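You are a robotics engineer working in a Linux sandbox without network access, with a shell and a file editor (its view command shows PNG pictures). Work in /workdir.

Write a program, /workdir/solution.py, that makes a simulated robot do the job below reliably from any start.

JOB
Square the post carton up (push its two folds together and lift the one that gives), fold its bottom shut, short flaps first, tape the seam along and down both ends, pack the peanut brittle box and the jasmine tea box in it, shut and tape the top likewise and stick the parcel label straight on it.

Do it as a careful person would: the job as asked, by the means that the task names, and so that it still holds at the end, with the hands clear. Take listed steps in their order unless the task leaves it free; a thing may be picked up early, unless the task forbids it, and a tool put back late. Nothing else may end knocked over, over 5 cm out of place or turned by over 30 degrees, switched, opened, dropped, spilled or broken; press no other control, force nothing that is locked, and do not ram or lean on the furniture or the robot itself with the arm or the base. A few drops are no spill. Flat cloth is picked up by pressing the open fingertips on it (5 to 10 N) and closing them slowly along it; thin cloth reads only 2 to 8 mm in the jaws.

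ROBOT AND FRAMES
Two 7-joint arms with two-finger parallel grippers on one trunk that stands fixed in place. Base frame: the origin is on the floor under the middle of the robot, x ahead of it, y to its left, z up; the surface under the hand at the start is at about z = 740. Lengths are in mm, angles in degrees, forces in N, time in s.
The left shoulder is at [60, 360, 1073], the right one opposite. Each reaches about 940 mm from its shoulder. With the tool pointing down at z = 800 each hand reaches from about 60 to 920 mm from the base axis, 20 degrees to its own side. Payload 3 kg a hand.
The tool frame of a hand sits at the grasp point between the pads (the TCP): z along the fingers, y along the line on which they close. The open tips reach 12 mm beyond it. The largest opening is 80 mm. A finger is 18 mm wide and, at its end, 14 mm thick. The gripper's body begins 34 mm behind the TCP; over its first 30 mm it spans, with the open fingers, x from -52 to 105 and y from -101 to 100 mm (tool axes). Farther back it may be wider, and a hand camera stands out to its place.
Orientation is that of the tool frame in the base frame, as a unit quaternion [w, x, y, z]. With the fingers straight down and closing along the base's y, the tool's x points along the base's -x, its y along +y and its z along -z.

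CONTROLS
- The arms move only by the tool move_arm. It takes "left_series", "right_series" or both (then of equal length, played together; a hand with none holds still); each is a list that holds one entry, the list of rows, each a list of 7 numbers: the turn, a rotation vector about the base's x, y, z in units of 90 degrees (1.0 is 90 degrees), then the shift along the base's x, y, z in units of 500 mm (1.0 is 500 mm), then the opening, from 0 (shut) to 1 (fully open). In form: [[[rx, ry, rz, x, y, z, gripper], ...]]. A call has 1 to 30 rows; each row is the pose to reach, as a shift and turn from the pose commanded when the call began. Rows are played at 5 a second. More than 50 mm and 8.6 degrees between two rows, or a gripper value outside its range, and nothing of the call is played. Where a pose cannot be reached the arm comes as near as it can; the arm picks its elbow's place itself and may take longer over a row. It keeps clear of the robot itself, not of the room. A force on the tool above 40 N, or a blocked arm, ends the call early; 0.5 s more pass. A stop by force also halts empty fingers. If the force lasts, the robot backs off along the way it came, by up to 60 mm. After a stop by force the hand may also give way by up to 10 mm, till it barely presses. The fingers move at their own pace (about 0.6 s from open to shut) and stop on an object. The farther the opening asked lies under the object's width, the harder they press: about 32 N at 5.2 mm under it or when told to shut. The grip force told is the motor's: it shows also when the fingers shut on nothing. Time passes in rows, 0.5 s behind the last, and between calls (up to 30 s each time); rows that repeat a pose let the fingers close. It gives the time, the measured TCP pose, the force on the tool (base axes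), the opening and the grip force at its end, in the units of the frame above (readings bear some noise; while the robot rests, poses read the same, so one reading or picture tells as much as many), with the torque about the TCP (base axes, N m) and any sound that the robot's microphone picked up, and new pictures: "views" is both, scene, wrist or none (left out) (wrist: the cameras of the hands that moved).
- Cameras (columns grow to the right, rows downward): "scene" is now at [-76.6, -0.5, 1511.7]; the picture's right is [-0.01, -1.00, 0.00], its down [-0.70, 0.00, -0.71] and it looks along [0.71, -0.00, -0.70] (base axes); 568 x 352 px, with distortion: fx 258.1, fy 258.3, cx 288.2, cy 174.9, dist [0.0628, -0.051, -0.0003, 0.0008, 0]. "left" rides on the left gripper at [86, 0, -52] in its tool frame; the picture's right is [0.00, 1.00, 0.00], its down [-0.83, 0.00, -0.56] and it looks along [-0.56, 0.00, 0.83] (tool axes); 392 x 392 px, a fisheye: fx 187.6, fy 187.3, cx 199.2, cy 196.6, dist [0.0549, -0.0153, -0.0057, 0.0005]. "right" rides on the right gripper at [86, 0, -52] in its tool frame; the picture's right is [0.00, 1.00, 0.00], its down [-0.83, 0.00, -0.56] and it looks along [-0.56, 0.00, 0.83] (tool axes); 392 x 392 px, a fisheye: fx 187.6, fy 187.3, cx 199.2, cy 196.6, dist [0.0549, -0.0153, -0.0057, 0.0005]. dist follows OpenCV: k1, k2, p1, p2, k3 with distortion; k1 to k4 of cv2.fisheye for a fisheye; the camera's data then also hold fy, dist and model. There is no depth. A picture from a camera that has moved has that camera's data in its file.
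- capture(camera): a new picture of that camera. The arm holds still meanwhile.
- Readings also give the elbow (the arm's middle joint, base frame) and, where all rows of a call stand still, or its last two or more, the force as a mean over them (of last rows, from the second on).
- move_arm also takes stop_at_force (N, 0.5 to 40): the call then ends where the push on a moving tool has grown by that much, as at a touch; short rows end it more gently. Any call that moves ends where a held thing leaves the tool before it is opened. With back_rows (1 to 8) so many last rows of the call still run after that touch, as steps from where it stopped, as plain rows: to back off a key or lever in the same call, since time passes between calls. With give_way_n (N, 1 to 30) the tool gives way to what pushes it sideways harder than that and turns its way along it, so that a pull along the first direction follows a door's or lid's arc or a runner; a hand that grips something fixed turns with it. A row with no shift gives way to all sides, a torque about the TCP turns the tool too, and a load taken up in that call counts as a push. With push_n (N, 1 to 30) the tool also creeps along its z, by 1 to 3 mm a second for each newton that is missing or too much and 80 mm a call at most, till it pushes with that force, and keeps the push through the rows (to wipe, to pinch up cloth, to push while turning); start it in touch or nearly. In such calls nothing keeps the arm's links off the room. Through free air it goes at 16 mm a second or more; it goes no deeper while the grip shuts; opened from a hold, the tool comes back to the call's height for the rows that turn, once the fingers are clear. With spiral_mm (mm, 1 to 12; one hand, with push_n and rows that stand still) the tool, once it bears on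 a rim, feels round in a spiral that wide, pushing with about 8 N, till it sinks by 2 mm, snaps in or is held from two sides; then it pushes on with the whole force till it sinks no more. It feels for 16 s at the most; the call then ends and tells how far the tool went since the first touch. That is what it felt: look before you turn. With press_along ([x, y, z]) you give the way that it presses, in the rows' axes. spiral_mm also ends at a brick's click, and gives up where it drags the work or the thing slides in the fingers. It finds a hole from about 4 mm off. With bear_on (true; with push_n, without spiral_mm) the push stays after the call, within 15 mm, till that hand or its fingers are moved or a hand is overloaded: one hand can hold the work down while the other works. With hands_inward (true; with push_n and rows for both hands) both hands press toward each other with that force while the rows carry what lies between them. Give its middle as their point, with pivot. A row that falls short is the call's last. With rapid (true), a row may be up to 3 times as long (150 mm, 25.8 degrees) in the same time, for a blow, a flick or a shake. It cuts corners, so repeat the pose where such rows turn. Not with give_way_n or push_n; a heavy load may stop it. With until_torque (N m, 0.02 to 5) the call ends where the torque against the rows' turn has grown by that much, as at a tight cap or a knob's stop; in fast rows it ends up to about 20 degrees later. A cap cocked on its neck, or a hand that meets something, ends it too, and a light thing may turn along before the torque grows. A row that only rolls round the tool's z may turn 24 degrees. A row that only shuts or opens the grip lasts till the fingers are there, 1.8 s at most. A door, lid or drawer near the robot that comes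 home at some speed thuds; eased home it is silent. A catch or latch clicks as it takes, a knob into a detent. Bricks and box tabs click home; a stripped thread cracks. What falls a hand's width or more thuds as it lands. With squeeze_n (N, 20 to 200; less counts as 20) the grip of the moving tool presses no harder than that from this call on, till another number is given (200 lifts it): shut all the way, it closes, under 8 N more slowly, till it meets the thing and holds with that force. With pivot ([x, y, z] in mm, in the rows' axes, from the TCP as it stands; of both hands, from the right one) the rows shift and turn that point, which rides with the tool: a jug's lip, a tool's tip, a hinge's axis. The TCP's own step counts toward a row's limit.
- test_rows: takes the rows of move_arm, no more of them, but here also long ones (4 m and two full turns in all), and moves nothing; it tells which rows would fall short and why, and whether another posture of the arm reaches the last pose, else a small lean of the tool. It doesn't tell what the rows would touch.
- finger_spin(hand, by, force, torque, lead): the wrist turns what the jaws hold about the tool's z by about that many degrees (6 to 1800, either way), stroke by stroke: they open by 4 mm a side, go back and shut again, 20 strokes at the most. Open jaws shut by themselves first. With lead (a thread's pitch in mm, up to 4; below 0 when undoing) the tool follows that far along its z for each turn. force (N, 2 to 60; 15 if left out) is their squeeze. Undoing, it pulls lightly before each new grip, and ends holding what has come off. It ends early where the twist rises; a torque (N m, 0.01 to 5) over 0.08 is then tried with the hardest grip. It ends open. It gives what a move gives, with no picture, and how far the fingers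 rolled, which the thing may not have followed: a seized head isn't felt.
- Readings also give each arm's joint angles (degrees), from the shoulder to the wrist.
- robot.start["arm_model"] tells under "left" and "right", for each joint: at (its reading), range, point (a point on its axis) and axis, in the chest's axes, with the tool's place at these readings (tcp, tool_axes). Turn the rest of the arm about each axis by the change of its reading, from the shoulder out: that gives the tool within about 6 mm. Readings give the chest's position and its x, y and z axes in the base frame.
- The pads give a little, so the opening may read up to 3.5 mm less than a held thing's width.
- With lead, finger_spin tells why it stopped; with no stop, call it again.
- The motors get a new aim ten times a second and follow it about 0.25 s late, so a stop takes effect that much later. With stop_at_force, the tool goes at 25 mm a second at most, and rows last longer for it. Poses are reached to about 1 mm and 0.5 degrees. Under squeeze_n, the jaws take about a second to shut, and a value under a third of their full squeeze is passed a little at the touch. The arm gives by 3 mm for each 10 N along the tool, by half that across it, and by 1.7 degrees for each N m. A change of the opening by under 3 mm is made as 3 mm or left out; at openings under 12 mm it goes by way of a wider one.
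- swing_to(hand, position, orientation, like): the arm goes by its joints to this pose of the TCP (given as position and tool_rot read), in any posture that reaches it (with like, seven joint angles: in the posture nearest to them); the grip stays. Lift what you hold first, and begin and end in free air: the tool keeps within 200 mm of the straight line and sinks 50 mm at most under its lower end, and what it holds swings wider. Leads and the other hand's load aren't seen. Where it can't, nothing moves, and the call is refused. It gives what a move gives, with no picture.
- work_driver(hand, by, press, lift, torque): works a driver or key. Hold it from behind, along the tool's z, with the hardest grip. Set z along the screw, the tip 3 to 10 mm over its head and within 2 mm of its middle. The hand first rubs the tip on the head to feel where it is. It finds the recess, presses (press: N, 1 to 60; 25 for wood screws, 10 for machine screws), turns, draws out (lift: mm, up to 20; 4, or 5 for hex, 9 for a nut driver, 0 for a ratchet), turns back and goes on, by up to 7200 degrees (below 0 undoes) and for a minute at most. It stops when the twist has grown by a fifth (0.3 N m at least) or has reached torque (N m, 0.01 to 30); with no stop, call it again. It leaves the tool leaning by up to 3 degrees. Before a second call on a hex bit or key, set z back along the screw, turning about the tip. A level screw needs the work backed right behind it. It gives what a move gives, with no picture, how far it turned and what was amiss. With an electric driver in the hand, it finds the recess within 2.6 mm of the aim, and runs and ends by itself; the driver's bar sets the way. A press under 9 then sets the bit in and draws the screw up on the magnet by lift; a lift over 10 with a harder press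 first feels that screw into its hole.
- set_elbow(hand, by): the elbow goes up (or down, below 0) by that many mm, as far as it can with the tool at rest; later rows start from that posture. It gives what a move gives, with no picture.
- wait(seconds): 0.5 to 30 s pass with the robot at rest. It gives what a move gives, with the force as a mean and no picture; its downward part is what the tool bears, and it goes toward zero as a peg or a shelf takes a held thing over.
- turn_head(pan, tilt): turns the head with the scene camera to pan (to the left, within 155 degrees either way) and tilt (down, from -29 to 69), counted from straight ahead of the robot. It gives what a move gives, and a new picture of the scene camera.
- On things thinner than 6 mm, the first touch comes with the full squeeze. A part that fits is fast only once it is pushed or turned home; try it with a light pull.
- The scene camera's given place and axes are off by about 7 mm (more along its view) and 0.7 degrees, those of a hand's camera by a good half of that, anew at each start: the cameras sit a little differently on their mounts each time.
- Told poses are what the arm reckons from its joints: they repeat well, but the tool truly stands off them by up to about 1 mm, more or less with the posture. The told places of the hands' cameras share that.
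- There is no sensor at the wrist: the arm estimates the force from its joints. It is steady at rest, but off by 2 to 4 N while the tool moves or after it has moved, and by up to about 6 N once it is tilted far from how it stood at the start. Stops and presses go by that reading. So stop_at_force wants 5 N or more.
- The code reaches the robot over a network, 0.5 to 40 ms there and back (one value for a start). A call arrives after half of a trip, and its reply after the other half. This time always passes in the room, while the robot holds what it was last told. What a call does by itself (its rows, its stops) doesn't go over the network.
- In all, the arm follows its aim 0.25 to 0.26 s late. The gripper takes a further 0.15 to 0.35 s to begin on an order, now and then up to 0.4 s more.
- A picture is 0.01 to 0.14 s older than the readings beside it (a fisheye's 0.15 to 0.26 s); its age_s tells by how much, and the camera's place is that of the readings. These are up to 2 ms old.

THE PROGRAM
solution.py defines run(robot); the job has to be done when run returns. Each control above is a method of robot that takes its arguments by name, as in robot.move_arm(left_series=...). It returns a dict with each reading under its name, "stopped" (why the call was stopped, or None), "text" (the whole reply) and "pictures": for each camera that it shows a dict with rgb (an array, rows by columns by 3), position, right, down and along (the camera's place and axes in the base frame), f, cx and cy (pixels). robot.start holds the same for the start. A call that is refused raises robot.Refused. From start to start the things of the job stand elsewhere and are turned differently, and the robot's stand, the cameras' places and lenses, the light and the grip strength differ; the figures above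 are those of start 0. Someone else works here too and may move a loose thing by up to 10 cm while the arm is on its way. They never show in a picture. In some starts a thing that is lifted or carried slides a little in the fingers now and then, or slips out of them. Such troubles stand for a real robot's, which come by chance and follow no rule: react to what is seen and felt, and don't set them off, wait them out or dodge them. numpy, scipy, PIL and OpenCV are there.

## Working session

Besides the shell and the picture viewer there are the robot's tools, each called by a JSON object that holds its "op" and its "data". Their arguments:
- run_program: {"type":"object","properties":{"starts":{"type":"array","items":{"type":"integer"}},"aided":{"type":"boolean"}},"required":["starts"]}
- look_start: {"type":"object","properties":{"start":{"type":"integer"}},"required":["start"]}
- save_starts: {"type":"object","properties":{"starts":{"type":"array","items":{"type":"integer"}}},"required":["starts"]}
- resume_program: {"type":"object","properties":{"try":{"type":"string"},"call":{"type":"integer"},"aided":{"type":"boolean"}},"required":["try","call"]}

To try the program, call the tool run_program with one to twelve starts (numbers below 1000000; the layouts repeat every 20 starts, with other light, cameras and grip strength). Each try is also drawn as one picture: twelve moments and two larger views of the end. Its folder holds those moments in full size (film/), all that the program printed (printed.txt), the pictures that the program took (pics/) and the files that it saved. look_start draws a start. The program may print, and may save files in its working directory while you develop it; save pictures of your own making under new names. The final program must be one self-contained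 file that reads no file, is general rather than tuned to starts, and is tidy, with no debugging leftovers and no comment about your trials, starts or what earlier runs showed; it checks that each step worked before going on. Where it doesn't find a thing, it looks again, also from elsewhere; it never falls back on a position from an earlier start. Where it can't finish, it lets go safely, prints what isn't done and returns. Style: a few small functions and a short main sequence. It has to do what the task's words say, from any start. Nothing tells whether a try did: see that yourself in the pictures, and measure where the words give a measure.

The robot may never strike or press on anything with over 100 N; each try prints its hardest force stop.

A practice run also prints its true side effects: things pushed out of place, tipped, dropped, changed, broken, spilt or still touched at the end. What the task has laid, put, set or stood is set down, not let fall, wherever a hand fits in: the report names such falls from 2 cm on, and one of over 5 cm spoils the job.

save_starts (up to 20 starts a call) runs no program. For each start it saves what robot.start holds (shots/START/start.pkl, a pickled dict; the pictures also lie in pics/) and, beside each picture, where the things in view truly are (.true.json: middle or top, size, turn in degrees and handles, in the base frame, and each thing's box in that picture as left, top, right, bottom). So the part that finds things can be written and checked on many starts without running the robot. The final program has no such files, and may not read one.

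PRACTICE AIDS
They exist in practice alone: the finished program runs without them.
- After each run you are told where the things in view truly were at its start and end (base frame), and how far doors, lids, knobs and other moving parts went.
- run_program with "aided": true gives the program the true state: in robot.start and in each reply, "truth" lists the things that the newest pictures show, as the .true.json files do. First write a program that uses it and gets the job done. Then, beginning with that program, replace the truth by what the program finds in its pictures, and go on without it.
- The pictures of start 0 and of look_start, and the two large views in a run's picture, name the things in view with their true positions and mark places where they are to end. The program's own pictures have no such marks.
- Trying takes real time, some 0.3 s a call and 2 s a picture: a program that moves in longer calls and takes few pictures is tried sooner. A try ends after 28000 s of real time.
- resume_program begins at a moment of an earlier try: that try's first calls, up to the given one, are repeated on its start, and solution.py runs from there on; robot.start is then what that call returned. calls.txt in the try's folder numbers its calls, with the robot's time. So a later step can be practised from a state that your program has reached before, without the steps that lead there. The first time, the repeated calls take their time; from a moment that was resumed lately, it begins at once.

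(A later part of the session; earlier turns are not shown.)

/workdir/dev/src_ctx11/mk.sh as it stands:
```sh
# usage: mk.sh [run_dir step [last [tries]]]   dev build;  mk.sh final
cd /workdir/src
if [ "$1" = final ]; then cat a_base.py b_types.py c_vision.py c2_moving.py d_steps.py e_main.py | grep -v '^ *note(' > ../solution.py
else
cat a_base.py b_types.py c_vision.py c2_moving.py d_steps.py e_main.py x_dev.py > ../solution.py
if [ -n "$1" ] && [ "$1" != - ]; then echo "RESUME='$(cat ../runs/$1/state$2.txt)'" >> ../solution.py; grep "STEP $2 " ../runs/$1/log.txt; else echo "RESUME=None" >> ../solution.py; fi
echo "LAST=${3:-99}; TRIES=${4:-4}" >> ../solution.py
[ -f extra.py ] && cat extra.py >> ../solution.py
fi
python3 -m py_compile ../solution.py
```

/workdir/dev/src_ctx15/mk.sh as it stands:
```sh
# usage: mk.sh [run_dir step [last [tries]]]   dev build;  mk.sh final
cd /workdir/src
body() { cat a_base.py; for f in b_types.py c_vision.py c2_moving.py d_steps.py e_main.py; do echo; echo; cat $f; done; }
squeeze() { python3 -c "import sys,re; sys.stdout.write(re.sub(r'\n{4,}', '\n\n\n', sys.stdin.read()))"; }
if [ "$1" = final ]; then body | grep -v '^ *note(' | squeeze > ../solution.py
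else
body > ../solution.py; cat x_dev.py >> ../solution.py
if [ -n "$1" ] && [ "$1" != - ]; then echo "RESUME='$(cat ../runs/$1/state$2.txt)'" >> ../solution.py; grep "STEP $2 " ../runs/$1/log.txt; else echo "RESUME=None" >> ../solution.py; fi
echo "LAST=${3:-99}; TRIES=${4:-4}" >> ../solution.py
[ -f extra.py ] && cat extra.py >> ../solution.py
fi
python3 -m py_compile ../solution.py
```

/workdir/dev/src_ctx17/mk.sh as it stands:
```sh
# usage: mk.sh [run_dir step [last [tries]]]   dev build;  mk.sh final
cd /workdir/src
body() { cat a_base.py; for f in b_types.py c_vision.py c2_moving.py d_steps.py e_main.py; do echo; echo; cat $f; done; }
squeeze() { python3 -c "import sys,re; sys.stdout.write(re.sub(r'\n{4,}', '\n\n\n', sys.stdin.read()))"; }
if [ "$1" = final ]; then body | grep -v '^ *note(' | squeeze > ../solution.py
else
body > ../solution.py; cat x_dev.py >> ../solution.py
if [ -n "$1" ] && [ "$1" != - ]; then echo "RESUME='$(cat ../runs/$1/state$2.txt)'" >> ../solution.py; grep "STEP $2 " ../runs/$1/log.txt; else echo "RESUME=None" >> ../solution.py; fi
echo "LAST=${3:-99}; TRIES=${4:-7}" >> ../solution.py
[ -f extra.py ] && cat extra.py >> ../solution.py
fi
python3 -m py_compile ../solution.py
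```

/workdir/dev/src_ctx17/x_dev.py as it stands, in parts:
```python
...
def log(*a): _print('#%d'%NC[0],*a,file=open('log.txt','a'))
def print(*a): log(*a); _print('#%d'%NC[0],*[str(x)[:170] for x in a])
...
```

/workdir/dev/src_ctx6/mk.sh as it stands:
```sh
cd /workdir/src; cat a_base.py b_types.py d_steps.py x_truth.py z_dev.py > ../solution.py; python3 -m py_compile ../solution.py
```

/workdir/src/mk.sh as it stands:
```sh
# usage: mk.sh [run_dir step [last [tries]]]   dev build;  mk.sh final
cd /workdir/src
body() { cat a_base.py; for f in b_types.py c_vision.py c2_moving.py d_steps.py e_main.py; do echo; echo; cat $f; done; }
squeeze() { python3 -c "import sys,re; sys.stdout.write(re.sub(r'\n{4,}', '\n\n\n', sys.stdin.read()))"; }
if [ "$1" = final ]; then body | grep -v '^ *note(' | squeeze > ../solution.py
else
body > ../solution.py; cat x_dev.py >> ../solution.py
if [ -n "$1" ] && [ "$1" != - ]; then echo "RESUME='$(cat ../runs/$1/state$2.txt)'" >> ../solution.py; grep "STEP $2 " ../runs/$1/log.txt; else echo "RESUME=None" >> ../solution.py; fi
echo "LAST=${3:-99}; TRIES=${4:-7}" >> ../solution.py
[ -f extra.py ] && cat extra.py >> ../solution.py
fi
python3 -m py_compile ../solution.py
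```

View /tmp/m2.png

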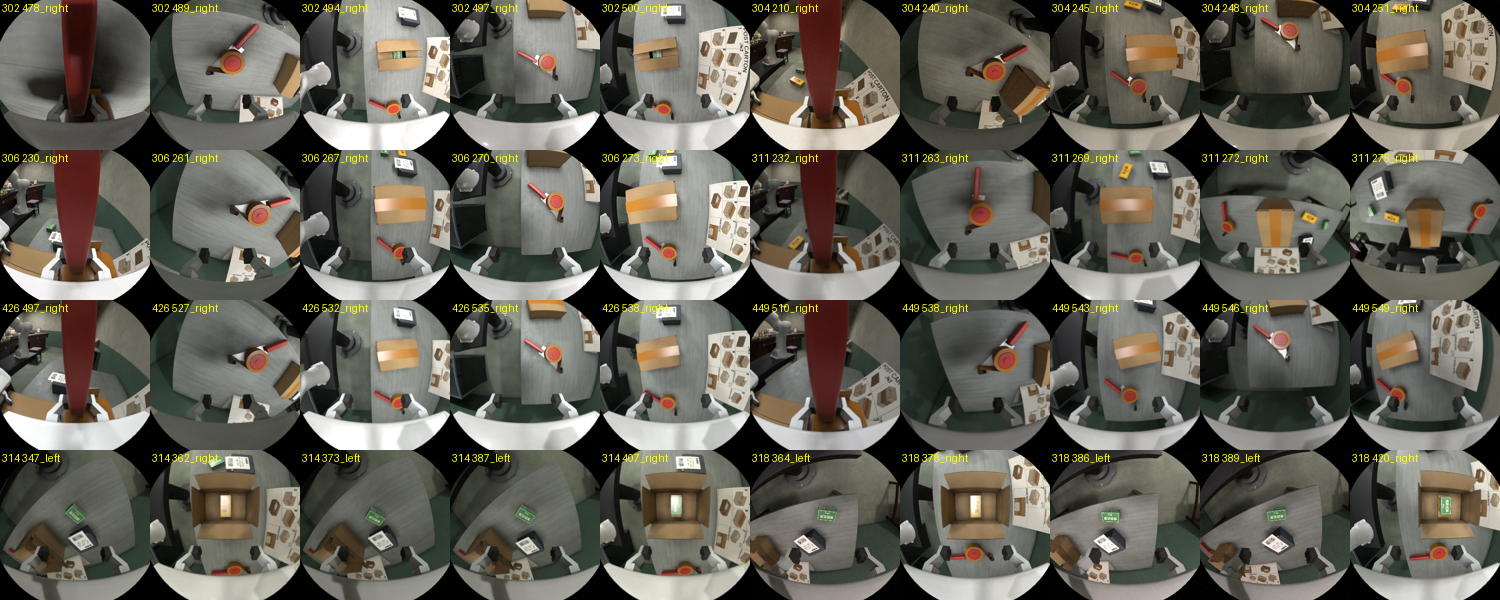

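View /tmp/m3.png

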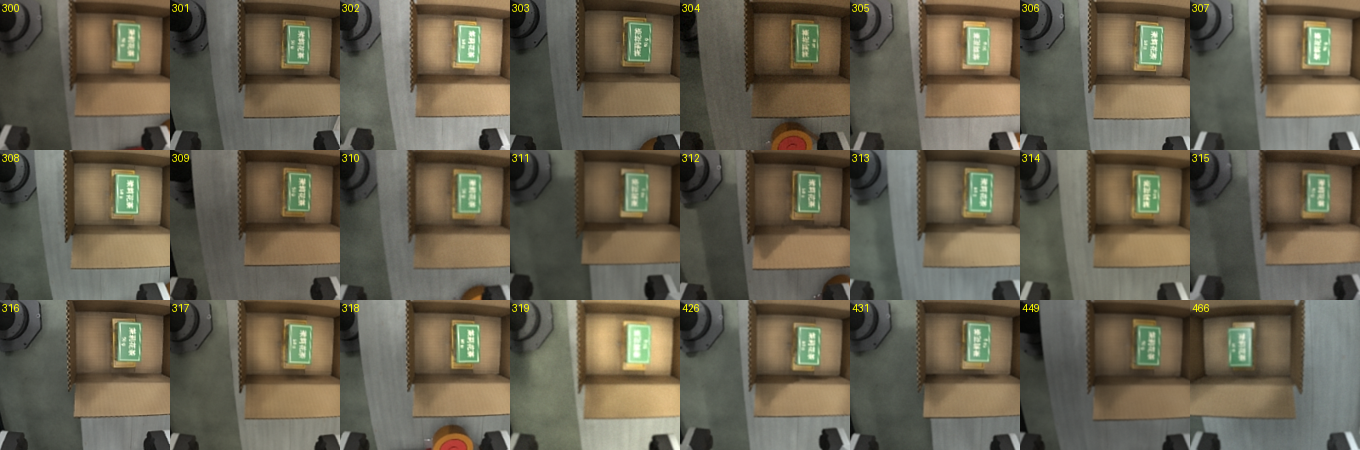

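```bash
cd /workdir; cat src/x_dev.py | cut -c1-220; python3 - <<'E'
import glob,re
for d in sorted(glob.glob('runs/1[0-4]*')):
    try: L=open(d+'/log.txt').read().split('\n')
    except: continue
    if not L[0].startswith('#0'): continue
    for i,l in enumerate(L):
        if 'Backing off' in l and 'right hand' in l and 'held thing' in l:
            print(d[5:], l[:42], '| prev:', ' / '.join(x[:44] for x in L[i-3:i-1]))
E
```

```text
# ================================================================ development harness
import pickle, base64, traceback, time
np.set_printoptions(precision=1, suppress=True, linewidth=200)
NC=[0]; TRUTH={}; G={}; _print=print
def log(*a): _print('#%d'%NC[0],*a,file=open('log.txt','a'))
def print(*a): log(*a); _print('#%d'%NC[0],*[str(x)[:170] for x in a])
MODEL={'left': {'at': [-55.2, 20.85, 11.04, 97.83, -4.43, 61.74, -42.72], 'range': [[-164.0, 164.0], [-99.0, 99.0], [-164.0, 164.0], [6.0, 174.0], [-164.0, 164.0], [-33.0, 179.0], [-209.0, 119.0]], 'point': [[60.0, 360.0
class Spy:
    def __init__(s,r):
        s.r=r; s.start=r.start; s.Refused=r.Refused
        if 'arm_model' not in s.start: s.start['arm_model']=MODEL
        for t in r.start.get('truth') or []: TRUTH[t['name']]=t
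    def __getattr__(s,n):
        def f(**k):
            NC[0]+=1; r=getattr(s.r,n)(**k)
            for t in r.get('truth') or []: TRUTH[t['name']]=dict(t,call=NC[0])
            if 'left_joint angles' in r:
                I=lambda k:[int(x) for x in r[k]]
                open('joints.txt','a').write('%d %s L %s %s F%s w%.1f R %s %s F%s w%.1f %s %s\n'%(NC[0],n,I('left_joint angles'),I('left_position'),I('left_wrist_force'),r['left_grip_width'],I('right_joint angles'),I('ri
            return r
        return f
def fresh(): return {n:t for n,t in TRUTH.items() if t.get('call',0)>=NC[0]}
def note(tag,*a):
    arms=G['arms']
    if tag in('gun','goods'):
        h='right' if tag=='gun' else 'left'; arms.picture(h); g=fresh().get('red tape gun' if tag=='gun' else a[0]); p,R=arms.measured(h)
        log(tag,g and ((vec(*g['centre'])-p)@R,g.get('tilt')),arms.width(h),arms.state[h+'_gripper_force'])
    elif not a:
        arms.picture('left'); g=fresh().get(LABEL,{}); log(tag,arms.pose['left'][0],[g.get(k) for k in('centre','yaw','tilt','foot_top_z','size')],arms.state['left_wrist_force'],arms.width('left'))
    else: log(tag,*a)
_locate,_calibrate,_persist=locate,calibrate,persist
def locate(picture,shape,colour,guess,*a):
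    v,q=_locate(picture,shape,colour,guess,*a); T=fresh(); t=''
    n={'yellow':PEANUT,'green':TEA,'red':'red tape gun','white':LABEL}.get(colour)
    if n in T: t=vec(*T[n]['centre'][:2],T[n]['yaw'])
    if not n:
        t=[T[k].get('top',T[k].get('centre'))[:2]+[T[k].get('yaw')] for k in('post carton inside','post carton') if k in T][:1]
        t+=[round(x['now']) for k,x in sorted(T.items()) if k.endswith(('bottom' if len(v)==8 and shape.args[0]>900 else 'top')+' flap') and len(v)>4]
    log('  see',colour,picture['model'][:4],v,'%.2f'%q,t); return v,q
def calibrate(*a):
    r=_calibrate(*a); log('  cal',r[0],r[1],'%.2f'%r[2]); return r
def run(robot):
    arms=G['arms']=Arms(Spy(robot)); eyes=Eyes(arms); first=0
    if RESUME:
        first,state,pose,NC[0]=pickle.loads(base64.b64decode(RESUME)); eyes.__dict__.update(state); arms.pose=pose
        eyes.gun_home=eyes.gun_home and Thing(*eyes.gun_home)
        for k in 'things','box':
            v=getattr(eyes,k); setattr(eyes,k,{n:Thing(*t) for n,t in v.items()} if k=='things' else v and Carton(*v))
    for k,(name,step) in enumerate(job(arms,eyes)):
        if k<first: continue
        if k>LAST: break
        st={n:v for n,v in eyes.__dict__.items() if n!='arms'}; st['things']={n:tuple(t) for n,t in st['things'].items()}; st['box']=st['box'] and tuple(st['box']); st['gun_home']=st['gun_home'] and tuple(st['gun_home'])
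        open('state%d.txt'%k,'w').write(base64.b64encode(pickle.dumps((k,st,arms.pose,NC[0]))).decode()); log('STEP',k,name)
        try:
            if not _persist(arms,step,TRIES): print('NOT DONE',name); return
        except Exception as e:
            print('NOT DONE',name,repr(e)); log(traceback.format_exc()); return
    print('DONE',arms.state['time_s'])
103_start148 #192 Backing off: stopped in row 9 (right  | prev: #165   see gun fish [ 729.7 -555.7   -2.5] 0 / #172 gun (array([-31.9,  17.2,  -0.7]), 0) 2
103_start29 #268 Backing off: stopped in row 8 (right  | prev: #245 gun (array([-32.5,  17.2,   0.4]), 0) 2 / #247 sag 42.30769230769231 1.895271674094962
121_start162 #249 Backing off: stopped in row 25 (right | prev: #224   see gun fish [ 602.1 -633.6    9.7] 0 / #230 gun (array([-32.3,  17.3,   0.2]), 90) 
126_start213 #230 Backing off: stopped in row 20 (right | prev: #212 gun (array([-30.7,  17.6,   0.5]), 90)  / #214 sag 39.111111111111114 0.34285110956912
126_start213 #293 Backing off: stopped in row 8 (right  | prev: #276   see card fish [ 593.7 -239.1    4.8   / #284   see card fish [ 593.3 -239.3    4.7  
126_start213 #338 Backing off: stopped in row 6 (right  | prev: #321   see card fish [ 593.4 -239.3    4.9   / #329   see card fish [ 593.2 -239.4    5.1  
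129_start222 #496 Backing off: stopped in row 24 (right | prev: #478 gun (array([-32.5,  17.5,  -0.6]), 90)  / #480 sag 41.509433962264154 0.38587551396763
129_start228 #513 Backing off: stopped in row 10 (right | prev: #496   see card fish [ 593.9 -238.9    7.1   / #504   see card fish [ 593.7 -239.4    7.2  
133_start234 #455 Backing off: stopped in row 20 (right | prev: #435 gun (array([-33.7,  17.5,   0.3]), 90)  / #438 sag 43.78109452736318 -0.29314596828518
133_start234 #476 Backing off: stopped in row 18 (right | prev: #467   see red radi [ 537.5 -440.5  -20.1] 0 / #469   see red fish [ 538.3 -441.4  -20.8] 0
133_start239 #456 Backing off: stopped in row 11 (right | prev: #439   see card fish [ 598.1 -240.     6.2   / #447   see card fish [ 598.1 -240.1    6.2  
133_start239 #505 Backing off: stopped in row 23 (right | prev: #488   see card fish [ 598.4 -239.7    6.2   / #496   see card fish [ 597.9 -239.3    6.   
133_start247 #188 Backing off: stopped in row 19 (right | prev: #171   see card fish [ 585.9 -238.5    3.    / #179   see card fish [ 586.1 -240.7    3.5  
133_start247 #208 Backing off: stopped in row 12 (right | prev: #199   see red fish [ 601.8 -497.9  -18.4] 0 / #201   see red fish [ 600.7 -497.   -17.4] 0
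133_start249 #446 Backing off: stopped in row 21 (right | prev: #429   see card fish [ 533.8 -217.9   12.2   / #437   see card fish [ 533.6 -217.8   12.3  
147_start260 #487 Backing off: stopped in row 4 (right  | prev: #466 gun (array([-33.3,  17.4,  -0.2]), 90)  / #469 sag 50.86705202312139 0.194764512932154
147_start266 #194 Backing off: stopped in row 7 (right  | prev: #182   see card fish [ 597.2 -237.6    3.7   / #186   see red fish [ 701.1 -673.1   28.8] 0
```

```bash
cd /workdir/src; sh mk.sh - 0 5; tail -2 ../solution.py
```

```text
RESUME=None
LAST=5; TRIES=7
```

{"op": "run_program", "data": {"starts": [304,306,311], "aided": true}}

```text
start 304: the program ran to its end; ended at 445 s after 228 calls; force stops 0; side effects: none; picture: runs/160_start304/film.png
truly, at the start (base frame, mm): post carton middle [548.0, -118.0, 742.0], turned -86.0 degrees; peanut brittle box middle [529.0, 107.0, 758.0], turned -19.0 degrees; post carton inside top [503.0, -120.0, 818.0], turned -86.0 degrees; jasmine tea box middle [497.0, 265.0, 760.0], turned 174.0 degrees; parcel label middle [656.0, 145.0, 815.0], turned -103.0 degrees; post carton back wall middle [557.0, -267.0, 751.0], turned to 178.0 degrees (shut 90.0, open 0.0); post carton left wall middle [546.0, -83.0, 748.0], turned to 2.0 degrees (shut 90.0, open 0.0); post carton front top flap middle [636.0, -112.0, 742.0], turned to 0.0 degrees (shut 90.0, open 0.0); post carton left top flap middle [630.0, -77.0, 748.0], turned to 0.0 degrees (shut 90.0, open 0.0); post carton back top flap middle [646.0, -262.0, 751.0], turned to 0.0 degrees (shut 90.0, open 0.0); post carton front bottom flap middle [459.0, -123.0, 742.0], turned to 0.0 degrees (shut 90.0, open 0.0); post carton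 left bottom flap middle [461.0, -88.0, 748.0], turned to 0.0 degrees (shut 90.0, open 0.0); post carton back bottom flap middle [469.0, -273.0, 751.0], turned to 0.0 degrees (shut 90.0, open 0.0); label feeder middle [682.0, 139.0, 777.0], turned -103.0 degrees; leaflet middle [906.0, -162.0, 873.0], turned -88.0 degrees; red tape gun middle [538.0, -517.0, 769.0], turned 21.0 degrees
truly, at the end (base frame, mm): post carton middle [601.0, -308.0, 866.0], turned 3.0 degrees; peanut brittle box middle [529.0, 107.0, 758.0], turned -19.0 degrees; post carton inside top [597.0, -231.0, 911.0], turned 3.0 degrees; jasmine tea box middle [497.0, 265.0, 760.0], turned 174.0 degrees; parcel label middle [656.0, 145.0, 815.0], turned -103.0 degrees; post carton right bottom flap middle [671.0, -227.0, 913.0], turned to 90.0 degrees (shut 90.0, open 0.0); post carton back bottom flap middle [596.0, -192.0, 917.0], turned to 90.3 degrees (shut 90.0, open 0.0); post carton front bottom flap middle [599.0, -269.0, 917.0], turned to 90.2 degrees (shut 90.0, open 0.0); post carton right wall middle [709.0, -226.0, 866.0], turned to 89.8 degrees (shut 90.0, open 0.0); post carton left bottom flap middle [524.0, -234.0, 913.0], turned to 90.0 degrees (shut 90.0, open 0.0); post carton back wall middle [594.0, -154.0, 866.0], turned to 90.2 degrees (shut 90.0, open 0.0); post carton right top flap middle [709.0, -226.0, 782.0], turned to 0.0 degrees (shut 90.0, open 0.0); leaflet middle [906.0, -162.0, 873.0], turned -88.0 degrees; post carton left wall middle [486.0, -236.0, 866.0], turned to 89.8 degrees (shut 90.0, open 0.0); post carton back top flap middle [594.0, -155.0, 778.0], turned to 1.1 degrees (shut 90.0, open 0.0); post carton front top flap middle [601.0, -307.0, 778.0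], turned to 1.0 degrees (shut 90.0, open 0.0)
truly, parts that move: post carton back wall turns from 90 (shut) to 0 (open) degrees: 178 at the start, 46.8 to 178 on the way, 90.2 at the end; post carton left wall turns from 90 (shut) to 0 (open) degrees: 2 at the start, 2 to 133.2 on the way, 89.8 at the end; post carton front top flap turns from 90 (shut) to 0 (open) degrees: 0 at the start, -0.2 to 2.9 on the way, 1 at the end; post carton left top flap turns from 90 (shut) to 0 (open) degrees: 0 at the start, 0 to 0 on the way, 0 at the end; post carton back top flap turns from 90 (shut) to 0 (open) degrees: 0 at the start, -1.3 to 2.1 on the way, 1.1 at the end; post carton front bottom flap turns from 90 (shut) to 0 (open) degrees: 0 at the start, -1.5 to 90.3 on the way, 90.2 at the end; post carton left bottom flap turns from 90 (shut) to 0 (open) degrees: 0 at the start, 0 to 123.3 on the way, 90 at the end; post carton back bottom flap turns from 90 (shut) to 0 (open) degrees: 0 at the start, -2.2 to 90.3 on the way, 90.3 at the end
#195 Backing off: stopped in row 4 (right hand): the held thing left the tool; the commanded pose is now the measured one
#228 DONE 445.3

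start 306: the program ran to its end; ended at 609 s after 317 calls; force stops 0; side effects: none; picture: runs/160_start306/film.png
truly, at the start (base frame, mm): peanut brittle box middle [489.0, -53.0, 758.0], turned -86.0 degrees; post carton inside top [609.0, -260.0, 818.0], turned -78.0 degrees; jasmine tea box middle [535.0, 158.0, 760.0], turned -99.0 degrees; parcel label middle [639.0, 20.0, 815.0], turned -89.0 degrees; post carton back bottom flap middle [597.0, -416.0, 751.0], turned to 0.0 degrees (shut 90.0, open 0.0); post carton front bottom flap middle [566.0, -269.0, 742.0], turned to 0.0 degrees (shut 90.0, open 0.0); post carton back wall middle [684.0, -398.0, 751.0], turned to 178.0 degrees (shut 90.0, open 0.0); post carton left bottom flap middle [563.0, -234.0, 748.0], turned to 0.0 degrees (shut 90.0, open 0.0); post carton left wall middle [646.0, -217.0, 748.0], turned to 2.0 degrees (shut 90.0, open 0.0); label feeder middle [665.0, 21.0, 777.0], turned -89.0 degrees; post carton back top flap middle [771.0, -380.0, 751.0], turned to 0.0 degrees (shut 90.0, open 0.0); post carton front top flap middle [740.0, -233.0, 742.0], turned to 0.0 degrees (shut 90.0, open 0.0); post carton left top flap middle [729.0, -199.0, 748.0], turned to 0.0 degrees (shut 90.0, open 0.0); red tape gun middle [701.0, -674.0, 769.0], turned 29.0 degrees
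truly, at the end (base frame, mm): post carton middle [596.0, -315.0, 866.0], turned 5.0 degrees; peanut brittle box middle [650.0, 175.0, 758.0], turned -86.0 degrees; post carton inside top [590.0, -238.0, 911.0], turned 5.0 degrees; jasmine tea box middle [535.0, 158.0, 760.0], turned -99.0 degrees; parcel label middle [639.0, 20.0, 815.0], turned -89.0 degrees; post carton right bottom flap middle [663.0, -232.0, 913.0], turned to 90.0 degrees (shut 90.0, open 0.0); post carton front bottom flap middle [593.0, -277.0, 917.0], turned to 90.2 degrees (shut 90.0, open 0.0); post carton back bottom flap middle [587.0, -200.0, 917.0], turned to 90.3 degrees (shut 90.0, open 0.0); post carton right wall middle [701.0, -229.0, 866.0], turned to 89.9 degrees (shut 90.0, open 0.0); post carton left bottom flap middle [517.0, -244.0, 913.0], turned to 90.0 degrees (shut 90.0, open 0.0); post carton back wall middle [584.0, -162.0, 866.0], turned to 90.1 degrees (shut 90.0, open 0.0); post carton right top flap middle [701.0, -229.0, 782.0], turned to -0.0 degrees (shut 90.0, open 0.0); post carton left wall middle [478.0, -247.0, 866.0], turned to 89.9 degrees (shut 90.0, open 0.0); post carton back top flap middle [584.0, -162.0, 778.0], turned to 1.2 degrees (shut 90.0, open 0.0); post carton left top flap middle [478.0, -247.0, 782.0], turned to 0.0 degrees (shut 90.0, open 0.0); leaflet middle [1011.0, -301.0, 873.0], turned -88.0 degrees
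truly, parts that move: post carton back bottom flap turns from 90 (shut) to 0 (open) degrees: 0 at the start, -2.1 to 90.3 on the way, 90.3 at the end; post carton front bottom flap turns from 90 (shut) to 0 (open) degrees: 0 at the start, -1.5 to 90.3 on the way, 90.2 at the end; post carton back wall turns from 90 (shut) to 0 (open) degrees: 178 at the start, 46.8 to 178 on the way, 90.1 at the end; post carton left bottom flap turns from 90 (shut) to 0 (open) degrees: 0 at the start, 0 to 120.3 on the way, 90 at the end; post carton left wall turns from 90 (shut) to 0 (open) degrees: 2 at the start, 2 to 133.2 on the way, 89.9 at the end; post carton back top flap turns from 90 (shut) to 0 (open) degrees: 0 at the start, -1.3 to 3.5 on the way, 1.2 at the end; post carton front top flap turns from 90 (shut) to 0 (open) degrees: 0 at the start, -1.1 to 2.7 on the way, 0.2 at the end; post carton left top flap turns from 90 (shut) to 0 (open) degrees: 0 at the start, 0 to 0 on the way, 0 at the end
#195 Backing off: the gun has slid in the fingers
#317 DONE 608.9

start 311: the program ran to its end; ended at 435 s after 218 calls; force stops 0; side effects: none; picture: runs/160_start311/film.png
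truly, at the start (base frame, mm): peanut brittle box middle [585.0, -10.0, 758.0], turned 75.0 degrees; post carton inside top [637.0, -201.0, 818.0], turned -108.0 degrees; jasmine tea box middle [627.0, 165.0, 760.0], turned -163.0 degrees; parcel label middle [783.0, 34.0, 815.0], turned -75.0 degrees; post carton back bottom flap middle [548.0, -330.0, 751.0], turned to 0.0 degrees (shut 90.0, open 0.0); post carton back wall middle [632.0, -358.0, 751.0], turned to 178.0 degrees (shut 90.0, open 0.0); post carton front bottom flap middle [595.0, -188.0, 742.0], turned to 0.0 degrees (shut 90.0, open 0.0); post carton back top flap middle [717.0, -386.0, 751.0], turned to 0.0 degrees (shut 90.0, open 0.0); post carton left bottom flap middle [610.0, -155.0, 748.0], turned to 0.0 degrees (shut 90.0, open 0.0); post carton left wall middle [690.0, -182.0, 748.0], turned to 2.0 degrees (shut 90.0, open 0.0); post carton left top flap middle [771.0, -209.0, 748.0], turned to 0.0 degrees (shut 90.0, open 0.0); red tape gun middle [701.0, -604.0, 769.0], turned -4.0 degrees; label feeder middle [808.0, 41.0, 777.0], turned -75.0 degrees
truly, at the end (base frame, mm): post carton middle [620.0, -316.0, 866.0], turned 4.0 degrees; peanut brittle box middle [585.0, -10.0, 758.0], turned 75.0 degrees; post carton inside top [614.0, -239.0, 911.0], turned 4.0 degrees; jasmine tea box middle [627.0, 165.0, 760.0], turned -163.0 degrees; parcel label middle [783.0, 34.0, 815.0], turned -75.0 degrees; post carton right bottom flap middle [687.0, -234.0, 913.0], turned to 90.0 degrees (shut 90.0, open 0.0); post carton front bottom flap middle [617.0, -278.0, 917.0], turned to 90.2 degrees (shut 90.0, open 0.0); post carton back bottom flap middle [611.0, -201.0, 917.0], turned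 to 90.3 degrees (shut 90.0, open 0.0); post carton right wall middle [725.0, -231.0, 866.0], turned to 89.9 degrees (shut 90.0, open 0.0); post carton left bottom flap middle [540.0, -245.0, 913.0], turned to 90.0 degrees (shut 90.0, open 0.0); post carton back wall middle [608.0, -163.0, 866.0], turned to 90.1 degrees (shut 90.0, open 0.0); post carton right top flap middle [725.0, -231.0, 782.0], turned to -0.0 degrees (shut 90.0, open 0.0); post carton left wall middle [502.0, -248.0, 866.0], turned to 89.9 degrees (shut 90.0, open 0.0); post carton back top flap middle [608.0, -164.0, 778.0], turned to 1.4 degrees (shut 90.0, open 0.0); post carton left top flap middle [502.0, -248.0, 782.0], turned to 0.0 degrees (shut 90.0, open 0.0); leaflet middle [1041.0, -180.0, 873.0], turned -82.0 degrees
truly, parts that move: post carton back bottom flap turns from 90 (shut) to 0 (open) degrees: 0 at the start, -2.1 to 90.3 on the way, 90.3 at the end; post carton back wall turns from 90 (shut) to 0 (open) degrees: 178 at the start, 47.1 to 178 on the way, 90.1 at the end; post carton front bottom flap turns from 90 (shut) to 0 (open) degrees: 0 at the start, -1.5 to 90.3 on the way, 90.2 at the end; post carton back top flap turns from 90 (shut) to 0 (open) degrees: 0 at the start, -2 to 1.7 on the way, 1.4 at the end; post carton left bottom flap turns from 90 (shut) to 0 (open) degrees: 0 at the start, 0 to 122.9 on the way, 90 at the end; post carton left wall turns from 90 (shut) to 0 (open) degrees: 2 at the start, 2 to 132.9 on the way, 89.9 at the end; post carton left top flap turns from 90 (shut) to 0 (open) degrees: 0 at the start, 0 to 0 on the way, 0 at the end; post carton right bottom flap turns from 90 (shut) to 0 (open) degrees: -0 at the start, -0.1 to 120.5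 on the way, 90 at the end
#218 DONE 435.0
```

```bash
cd /workdir/src; sh mk.sh final; cmp ../solution.py ../dev/final_158.py && echo "final restored"; cd ../runs; for s in 304 306 311; do echo == $s; grep -E " gun | sag |Backing| wall " 160_start$s/log.txt | cut -c1-120; done
```

```text
final restored
== 304
#32 STEP 1 move the gun out of the way
#174 gun (array([-33.3,  17.8,   0. ]), 90) 21.8 23.8
#177 sag 41.70616113744076 -0.5369098004909747
#190 wall -125.45059714571782
#195 Backing off: stopped in row 4 (right hand): the held thing left the tool; the commanded pose is now the measured on
== 306
#32 STEP 1 move the gun out of the way
#192 gun (array([-33.1,  17.4,   5.7]), 90) 22.0 42.2
#195 sag 38.76651982378855 -84.16288317764139
#195 Backing off: the gun has slid in the fingers
#278 gun (array([-32.1,  16.7,   0.5]), 90) 22.0 42.2
#281 sag 40.366972477064216 0.48455939936685155
#294 wall -126.4043399882722
#300 gun (array([-32.6,  17.1,  -0. ]), 0) 22.0 42.1
== 311
#34 STEP 1 move the gun out of the way
#179 gun (array([-32.4,  17.3,   0.3]), 90) 22.0 26.9
#182 sag 47.31182795698924 -0.1703808970833462
#195 wall -124.75472347750907
#201 gun (array([-32.8,  17.6,   0.3]), 0) 22.0 26.6
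```

```bash
cd /workdir; grep -n -o '#.*' solution.py | grep -v -- '-----' | cut -c1-130; sed -n '268,602p' solution.py | grep -A1 -E '^(def|class|    def) ' | grep -v '^--' | cut -c1-130 | head -90; grep -n -E "open\(|pickle|import os|truth|sleep" solution.py
```

```text
20:# thickness of the card
23:# from the carton's middle to the hinges of its short and long flaps
24:# the short flaps hinge that much nearer to the middle of the walls
26:# heights of the upper hinges
28:# the fingertips reach that far beyond the TCP
89:# at this height a hand is clear of everything on the table
93:# joint angles that keep each task away from the joints' ends
117:# for a hand that holds something, the pose and posture in which it took it
118:# the rest of a move that was stopped
305:# A shape is an array of blocks; a block is a corner and the three edges that leave it.
361:# the middle of the roll in the gun's frame: x to its head, z up as it lies
412:# glare leaves it as it is
435:# fills the print in
437:# in glare or shade it looks like card
492:# the last value is the margin that blur adds
512:# folds that may stand at any angle
547:# over the views that show a point
565:# the hub does not show edge on
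573:# the plate hides the rest of handle and roll from below
697:# how far a fit may stray from its guess in x, y and yaw
698:# in the gun's frame: x to its head, z up as it lies
699:# its foremost lower corner, in the frame of the hand on it
700:# its width
713:# the lines that bound the free part of the table
714:# the carton lying, on its end and standing
763:# a camera's first picture gives its grey
905:# What the carton and the hands sweep round the place where it is squared up, and round the one where it is packed.
937:# near the robot, the right elbow needs the seam turned
969:# the left fold moves right as the walls rise, which makes room for the left hand
972:# the right fold
975:# beside the left fold
980:# on the foot of the left wall
988:# the open fingers stand astride the right fold
1091:# N with which the left hand holds the carton while it is taped
1208:# on the free part of the table, to the right of the work
1407:# as far as the robot's body lets it
1523:# turned so, the carton suits the left wrist
1524:# a grasp with which the hand and its camera just fit into the carton
1610:# a jolt stops it only once
1659:# the fingers are still shut on it
class Carton(namedtuple("Carton", "middle yaw hinge skew flaps", defaults=(90.0, (0.0, 0.0, 0.0, 0.0)))):
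    """The standing carton: its middle on the floor plan, the yaw of its seam, the height of its long flaps' hinges,
    def along(self):
        return heading(self.yaw)[0]
    def across(self):
        return heading(self.yaw)[1]
    def at(self, x, y, z):
        return self.middle + self.along * x + self.across * y + Z * (self.hinge + z)
    def folded(self, **angles):
        return self._replace(flaps=tuple(angles.get(name, angle) for name, angle in zip(FLAPS, self.flaps)))
class Thing(namedtuple("Thing", "middle yaw size")):
    """An upright block on the table."""
    def outline(self):
        steps = np.linspace(-0.5, 0.5, 9)
    def gap(self, points):
        """How near the points come to it; below zero they are in it. Heights are sure, so they count fourfold."""
def block(middle, size, yaw=0):
    edges = (turn(Z, yaw) * size).T
def placed(shape, x, y, yaw):
    shape = shape @ turn(Z, yaw).T
def tube(skew, upper=(0, 0, 0, 0), lower=(0, 0, 0, 0)):
    """The carton about its middle, with its walls along z. Its flaps are folded in by these angles."""
def lying_shape(x, y, yaw, skew):
    """The carton on a long wall; with little skew it is flat."""
def standing_shape(hinge, x, y, yaw, skew, *flaps):
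    shape = tube(skew, flaps, [0 if hinge > TABLE + DEPTH + 20 else 90] * 4)
def on_end_shape(x, y, yaw, *flaps):
    """The carton on a short wall, its open end toward the robot."""
def project(picture, points):
    x, y, z = np.moveaxis((points - picture["position"]) @ picture["axes"].T, -1, 0)
def colours_at(picture, points):
    return cv2.remap(np.float32(picture["rgb"]), *project(picture, points), cv2.INTER_LINEAR)
def grid(xs, ys, z=TABLE):
    return np.stack(np.meshgrid(xs, ys, [z]), -1)[:, :, 0]
def remounted(picture, error):
    """The picture with its camera shifted along and turned about its own axes."""
def table_grey(picture):
    """The commonest hue on the table is that of its grey top; warm hues, like the card's, count less."""
def coloured(rgb, colour):
    """Marks the pixels of a colour; the table's grey is 1."""
def square(reach, pitch):
    return np.ones([int(reach / pitch) * 2 + 1] * 2)
class Plan:
    """The part of a picture round a shape, laid out on a level plane, with the pixels of one colour marked."""
    def __init__(self, picture, shape, colour, margin, pitch):
        corners = (CORNERS @ shape).reshape(-1, 3)
    def marked(self, colour):
        return cv2.medianBlur(np.uint8(coloured(self.rgb, colour)), 3)
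    def pixels(self, points):
        eye = self.picture["position"]
    def cover(self, shape):
        image = np.zeros_like(self.mask)
    def mismatch(self, shape):
        """The area in which a shape and the marked pixels differ."""
    def depth(self, mask):
        """How far each pixel lies inside a mask, in mm."""
    def sample(self, image, points):
        return map_coordinates(image, self.pixels(points).T[::-1], output=float, order=1, mode="nearest")
    def outline(self, shape):
        """Which points of a shape's edges make its outline, less those that the left hand may hide."""
def search(plan, shape, guess, yaws):
    """The values (x, y, yaw, ...) at which a shape matches the marked pixels best."""
def fit(plans, shape_in, guess, spread):
    """Fits a shape's outline to the marked pixels. Returns its values and the share of the outline that agrees."""
    def misses(values):
        return np.concatenate([plan.sample(depth, (EDGES @ shape_in(plan, values[:-1])).reshape(-1, 3)[outline])
def locate(picture, shape, colour, guess, spread, reach, yaws):
    """Looks for a shape within reach of a guess. Returns its values and the share of its outline that agrees."""
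def calibrate(pictures, flat, spread):
    """Fits a camera's mount to its pictures of the flat carton. Returns the mount, the carton and the agreement."""
    def as_seen(plan, values):
        told, true = plan.picture, remounted(plan.picture, values[4:])
def fallen_gun(pictures):
    """The position and rotation in which the gun's parts stray least from their colours, and by how much they do.
    def distances(picture):
        red, warm = coloured(picture["rgb"], "red"), coloured(picture["rgb"], "warm")
    def stray(picture, image, points):
        return cv2.remap(image, *project(picture, points), cv2.INTER_LINEAR)
    def mean(strays):                   # over the views that show a point
        total = sum(strays) + 0.5
    def poses(guesses):
        rotations = Rotation.from_euler("xyz", guesses[:, 3:], degrees=True).as_matrix()
    def costs(guesses):
        def strays(picture, red, warm, not_red, not_warm):
def edge_across(picture, xs, ys, levels):
    """The line (slope, x at y = 0) across the table on which the brightness rises most clearly between two levels."""
    def rises(slope):
        points = grid(xs, ys)
```

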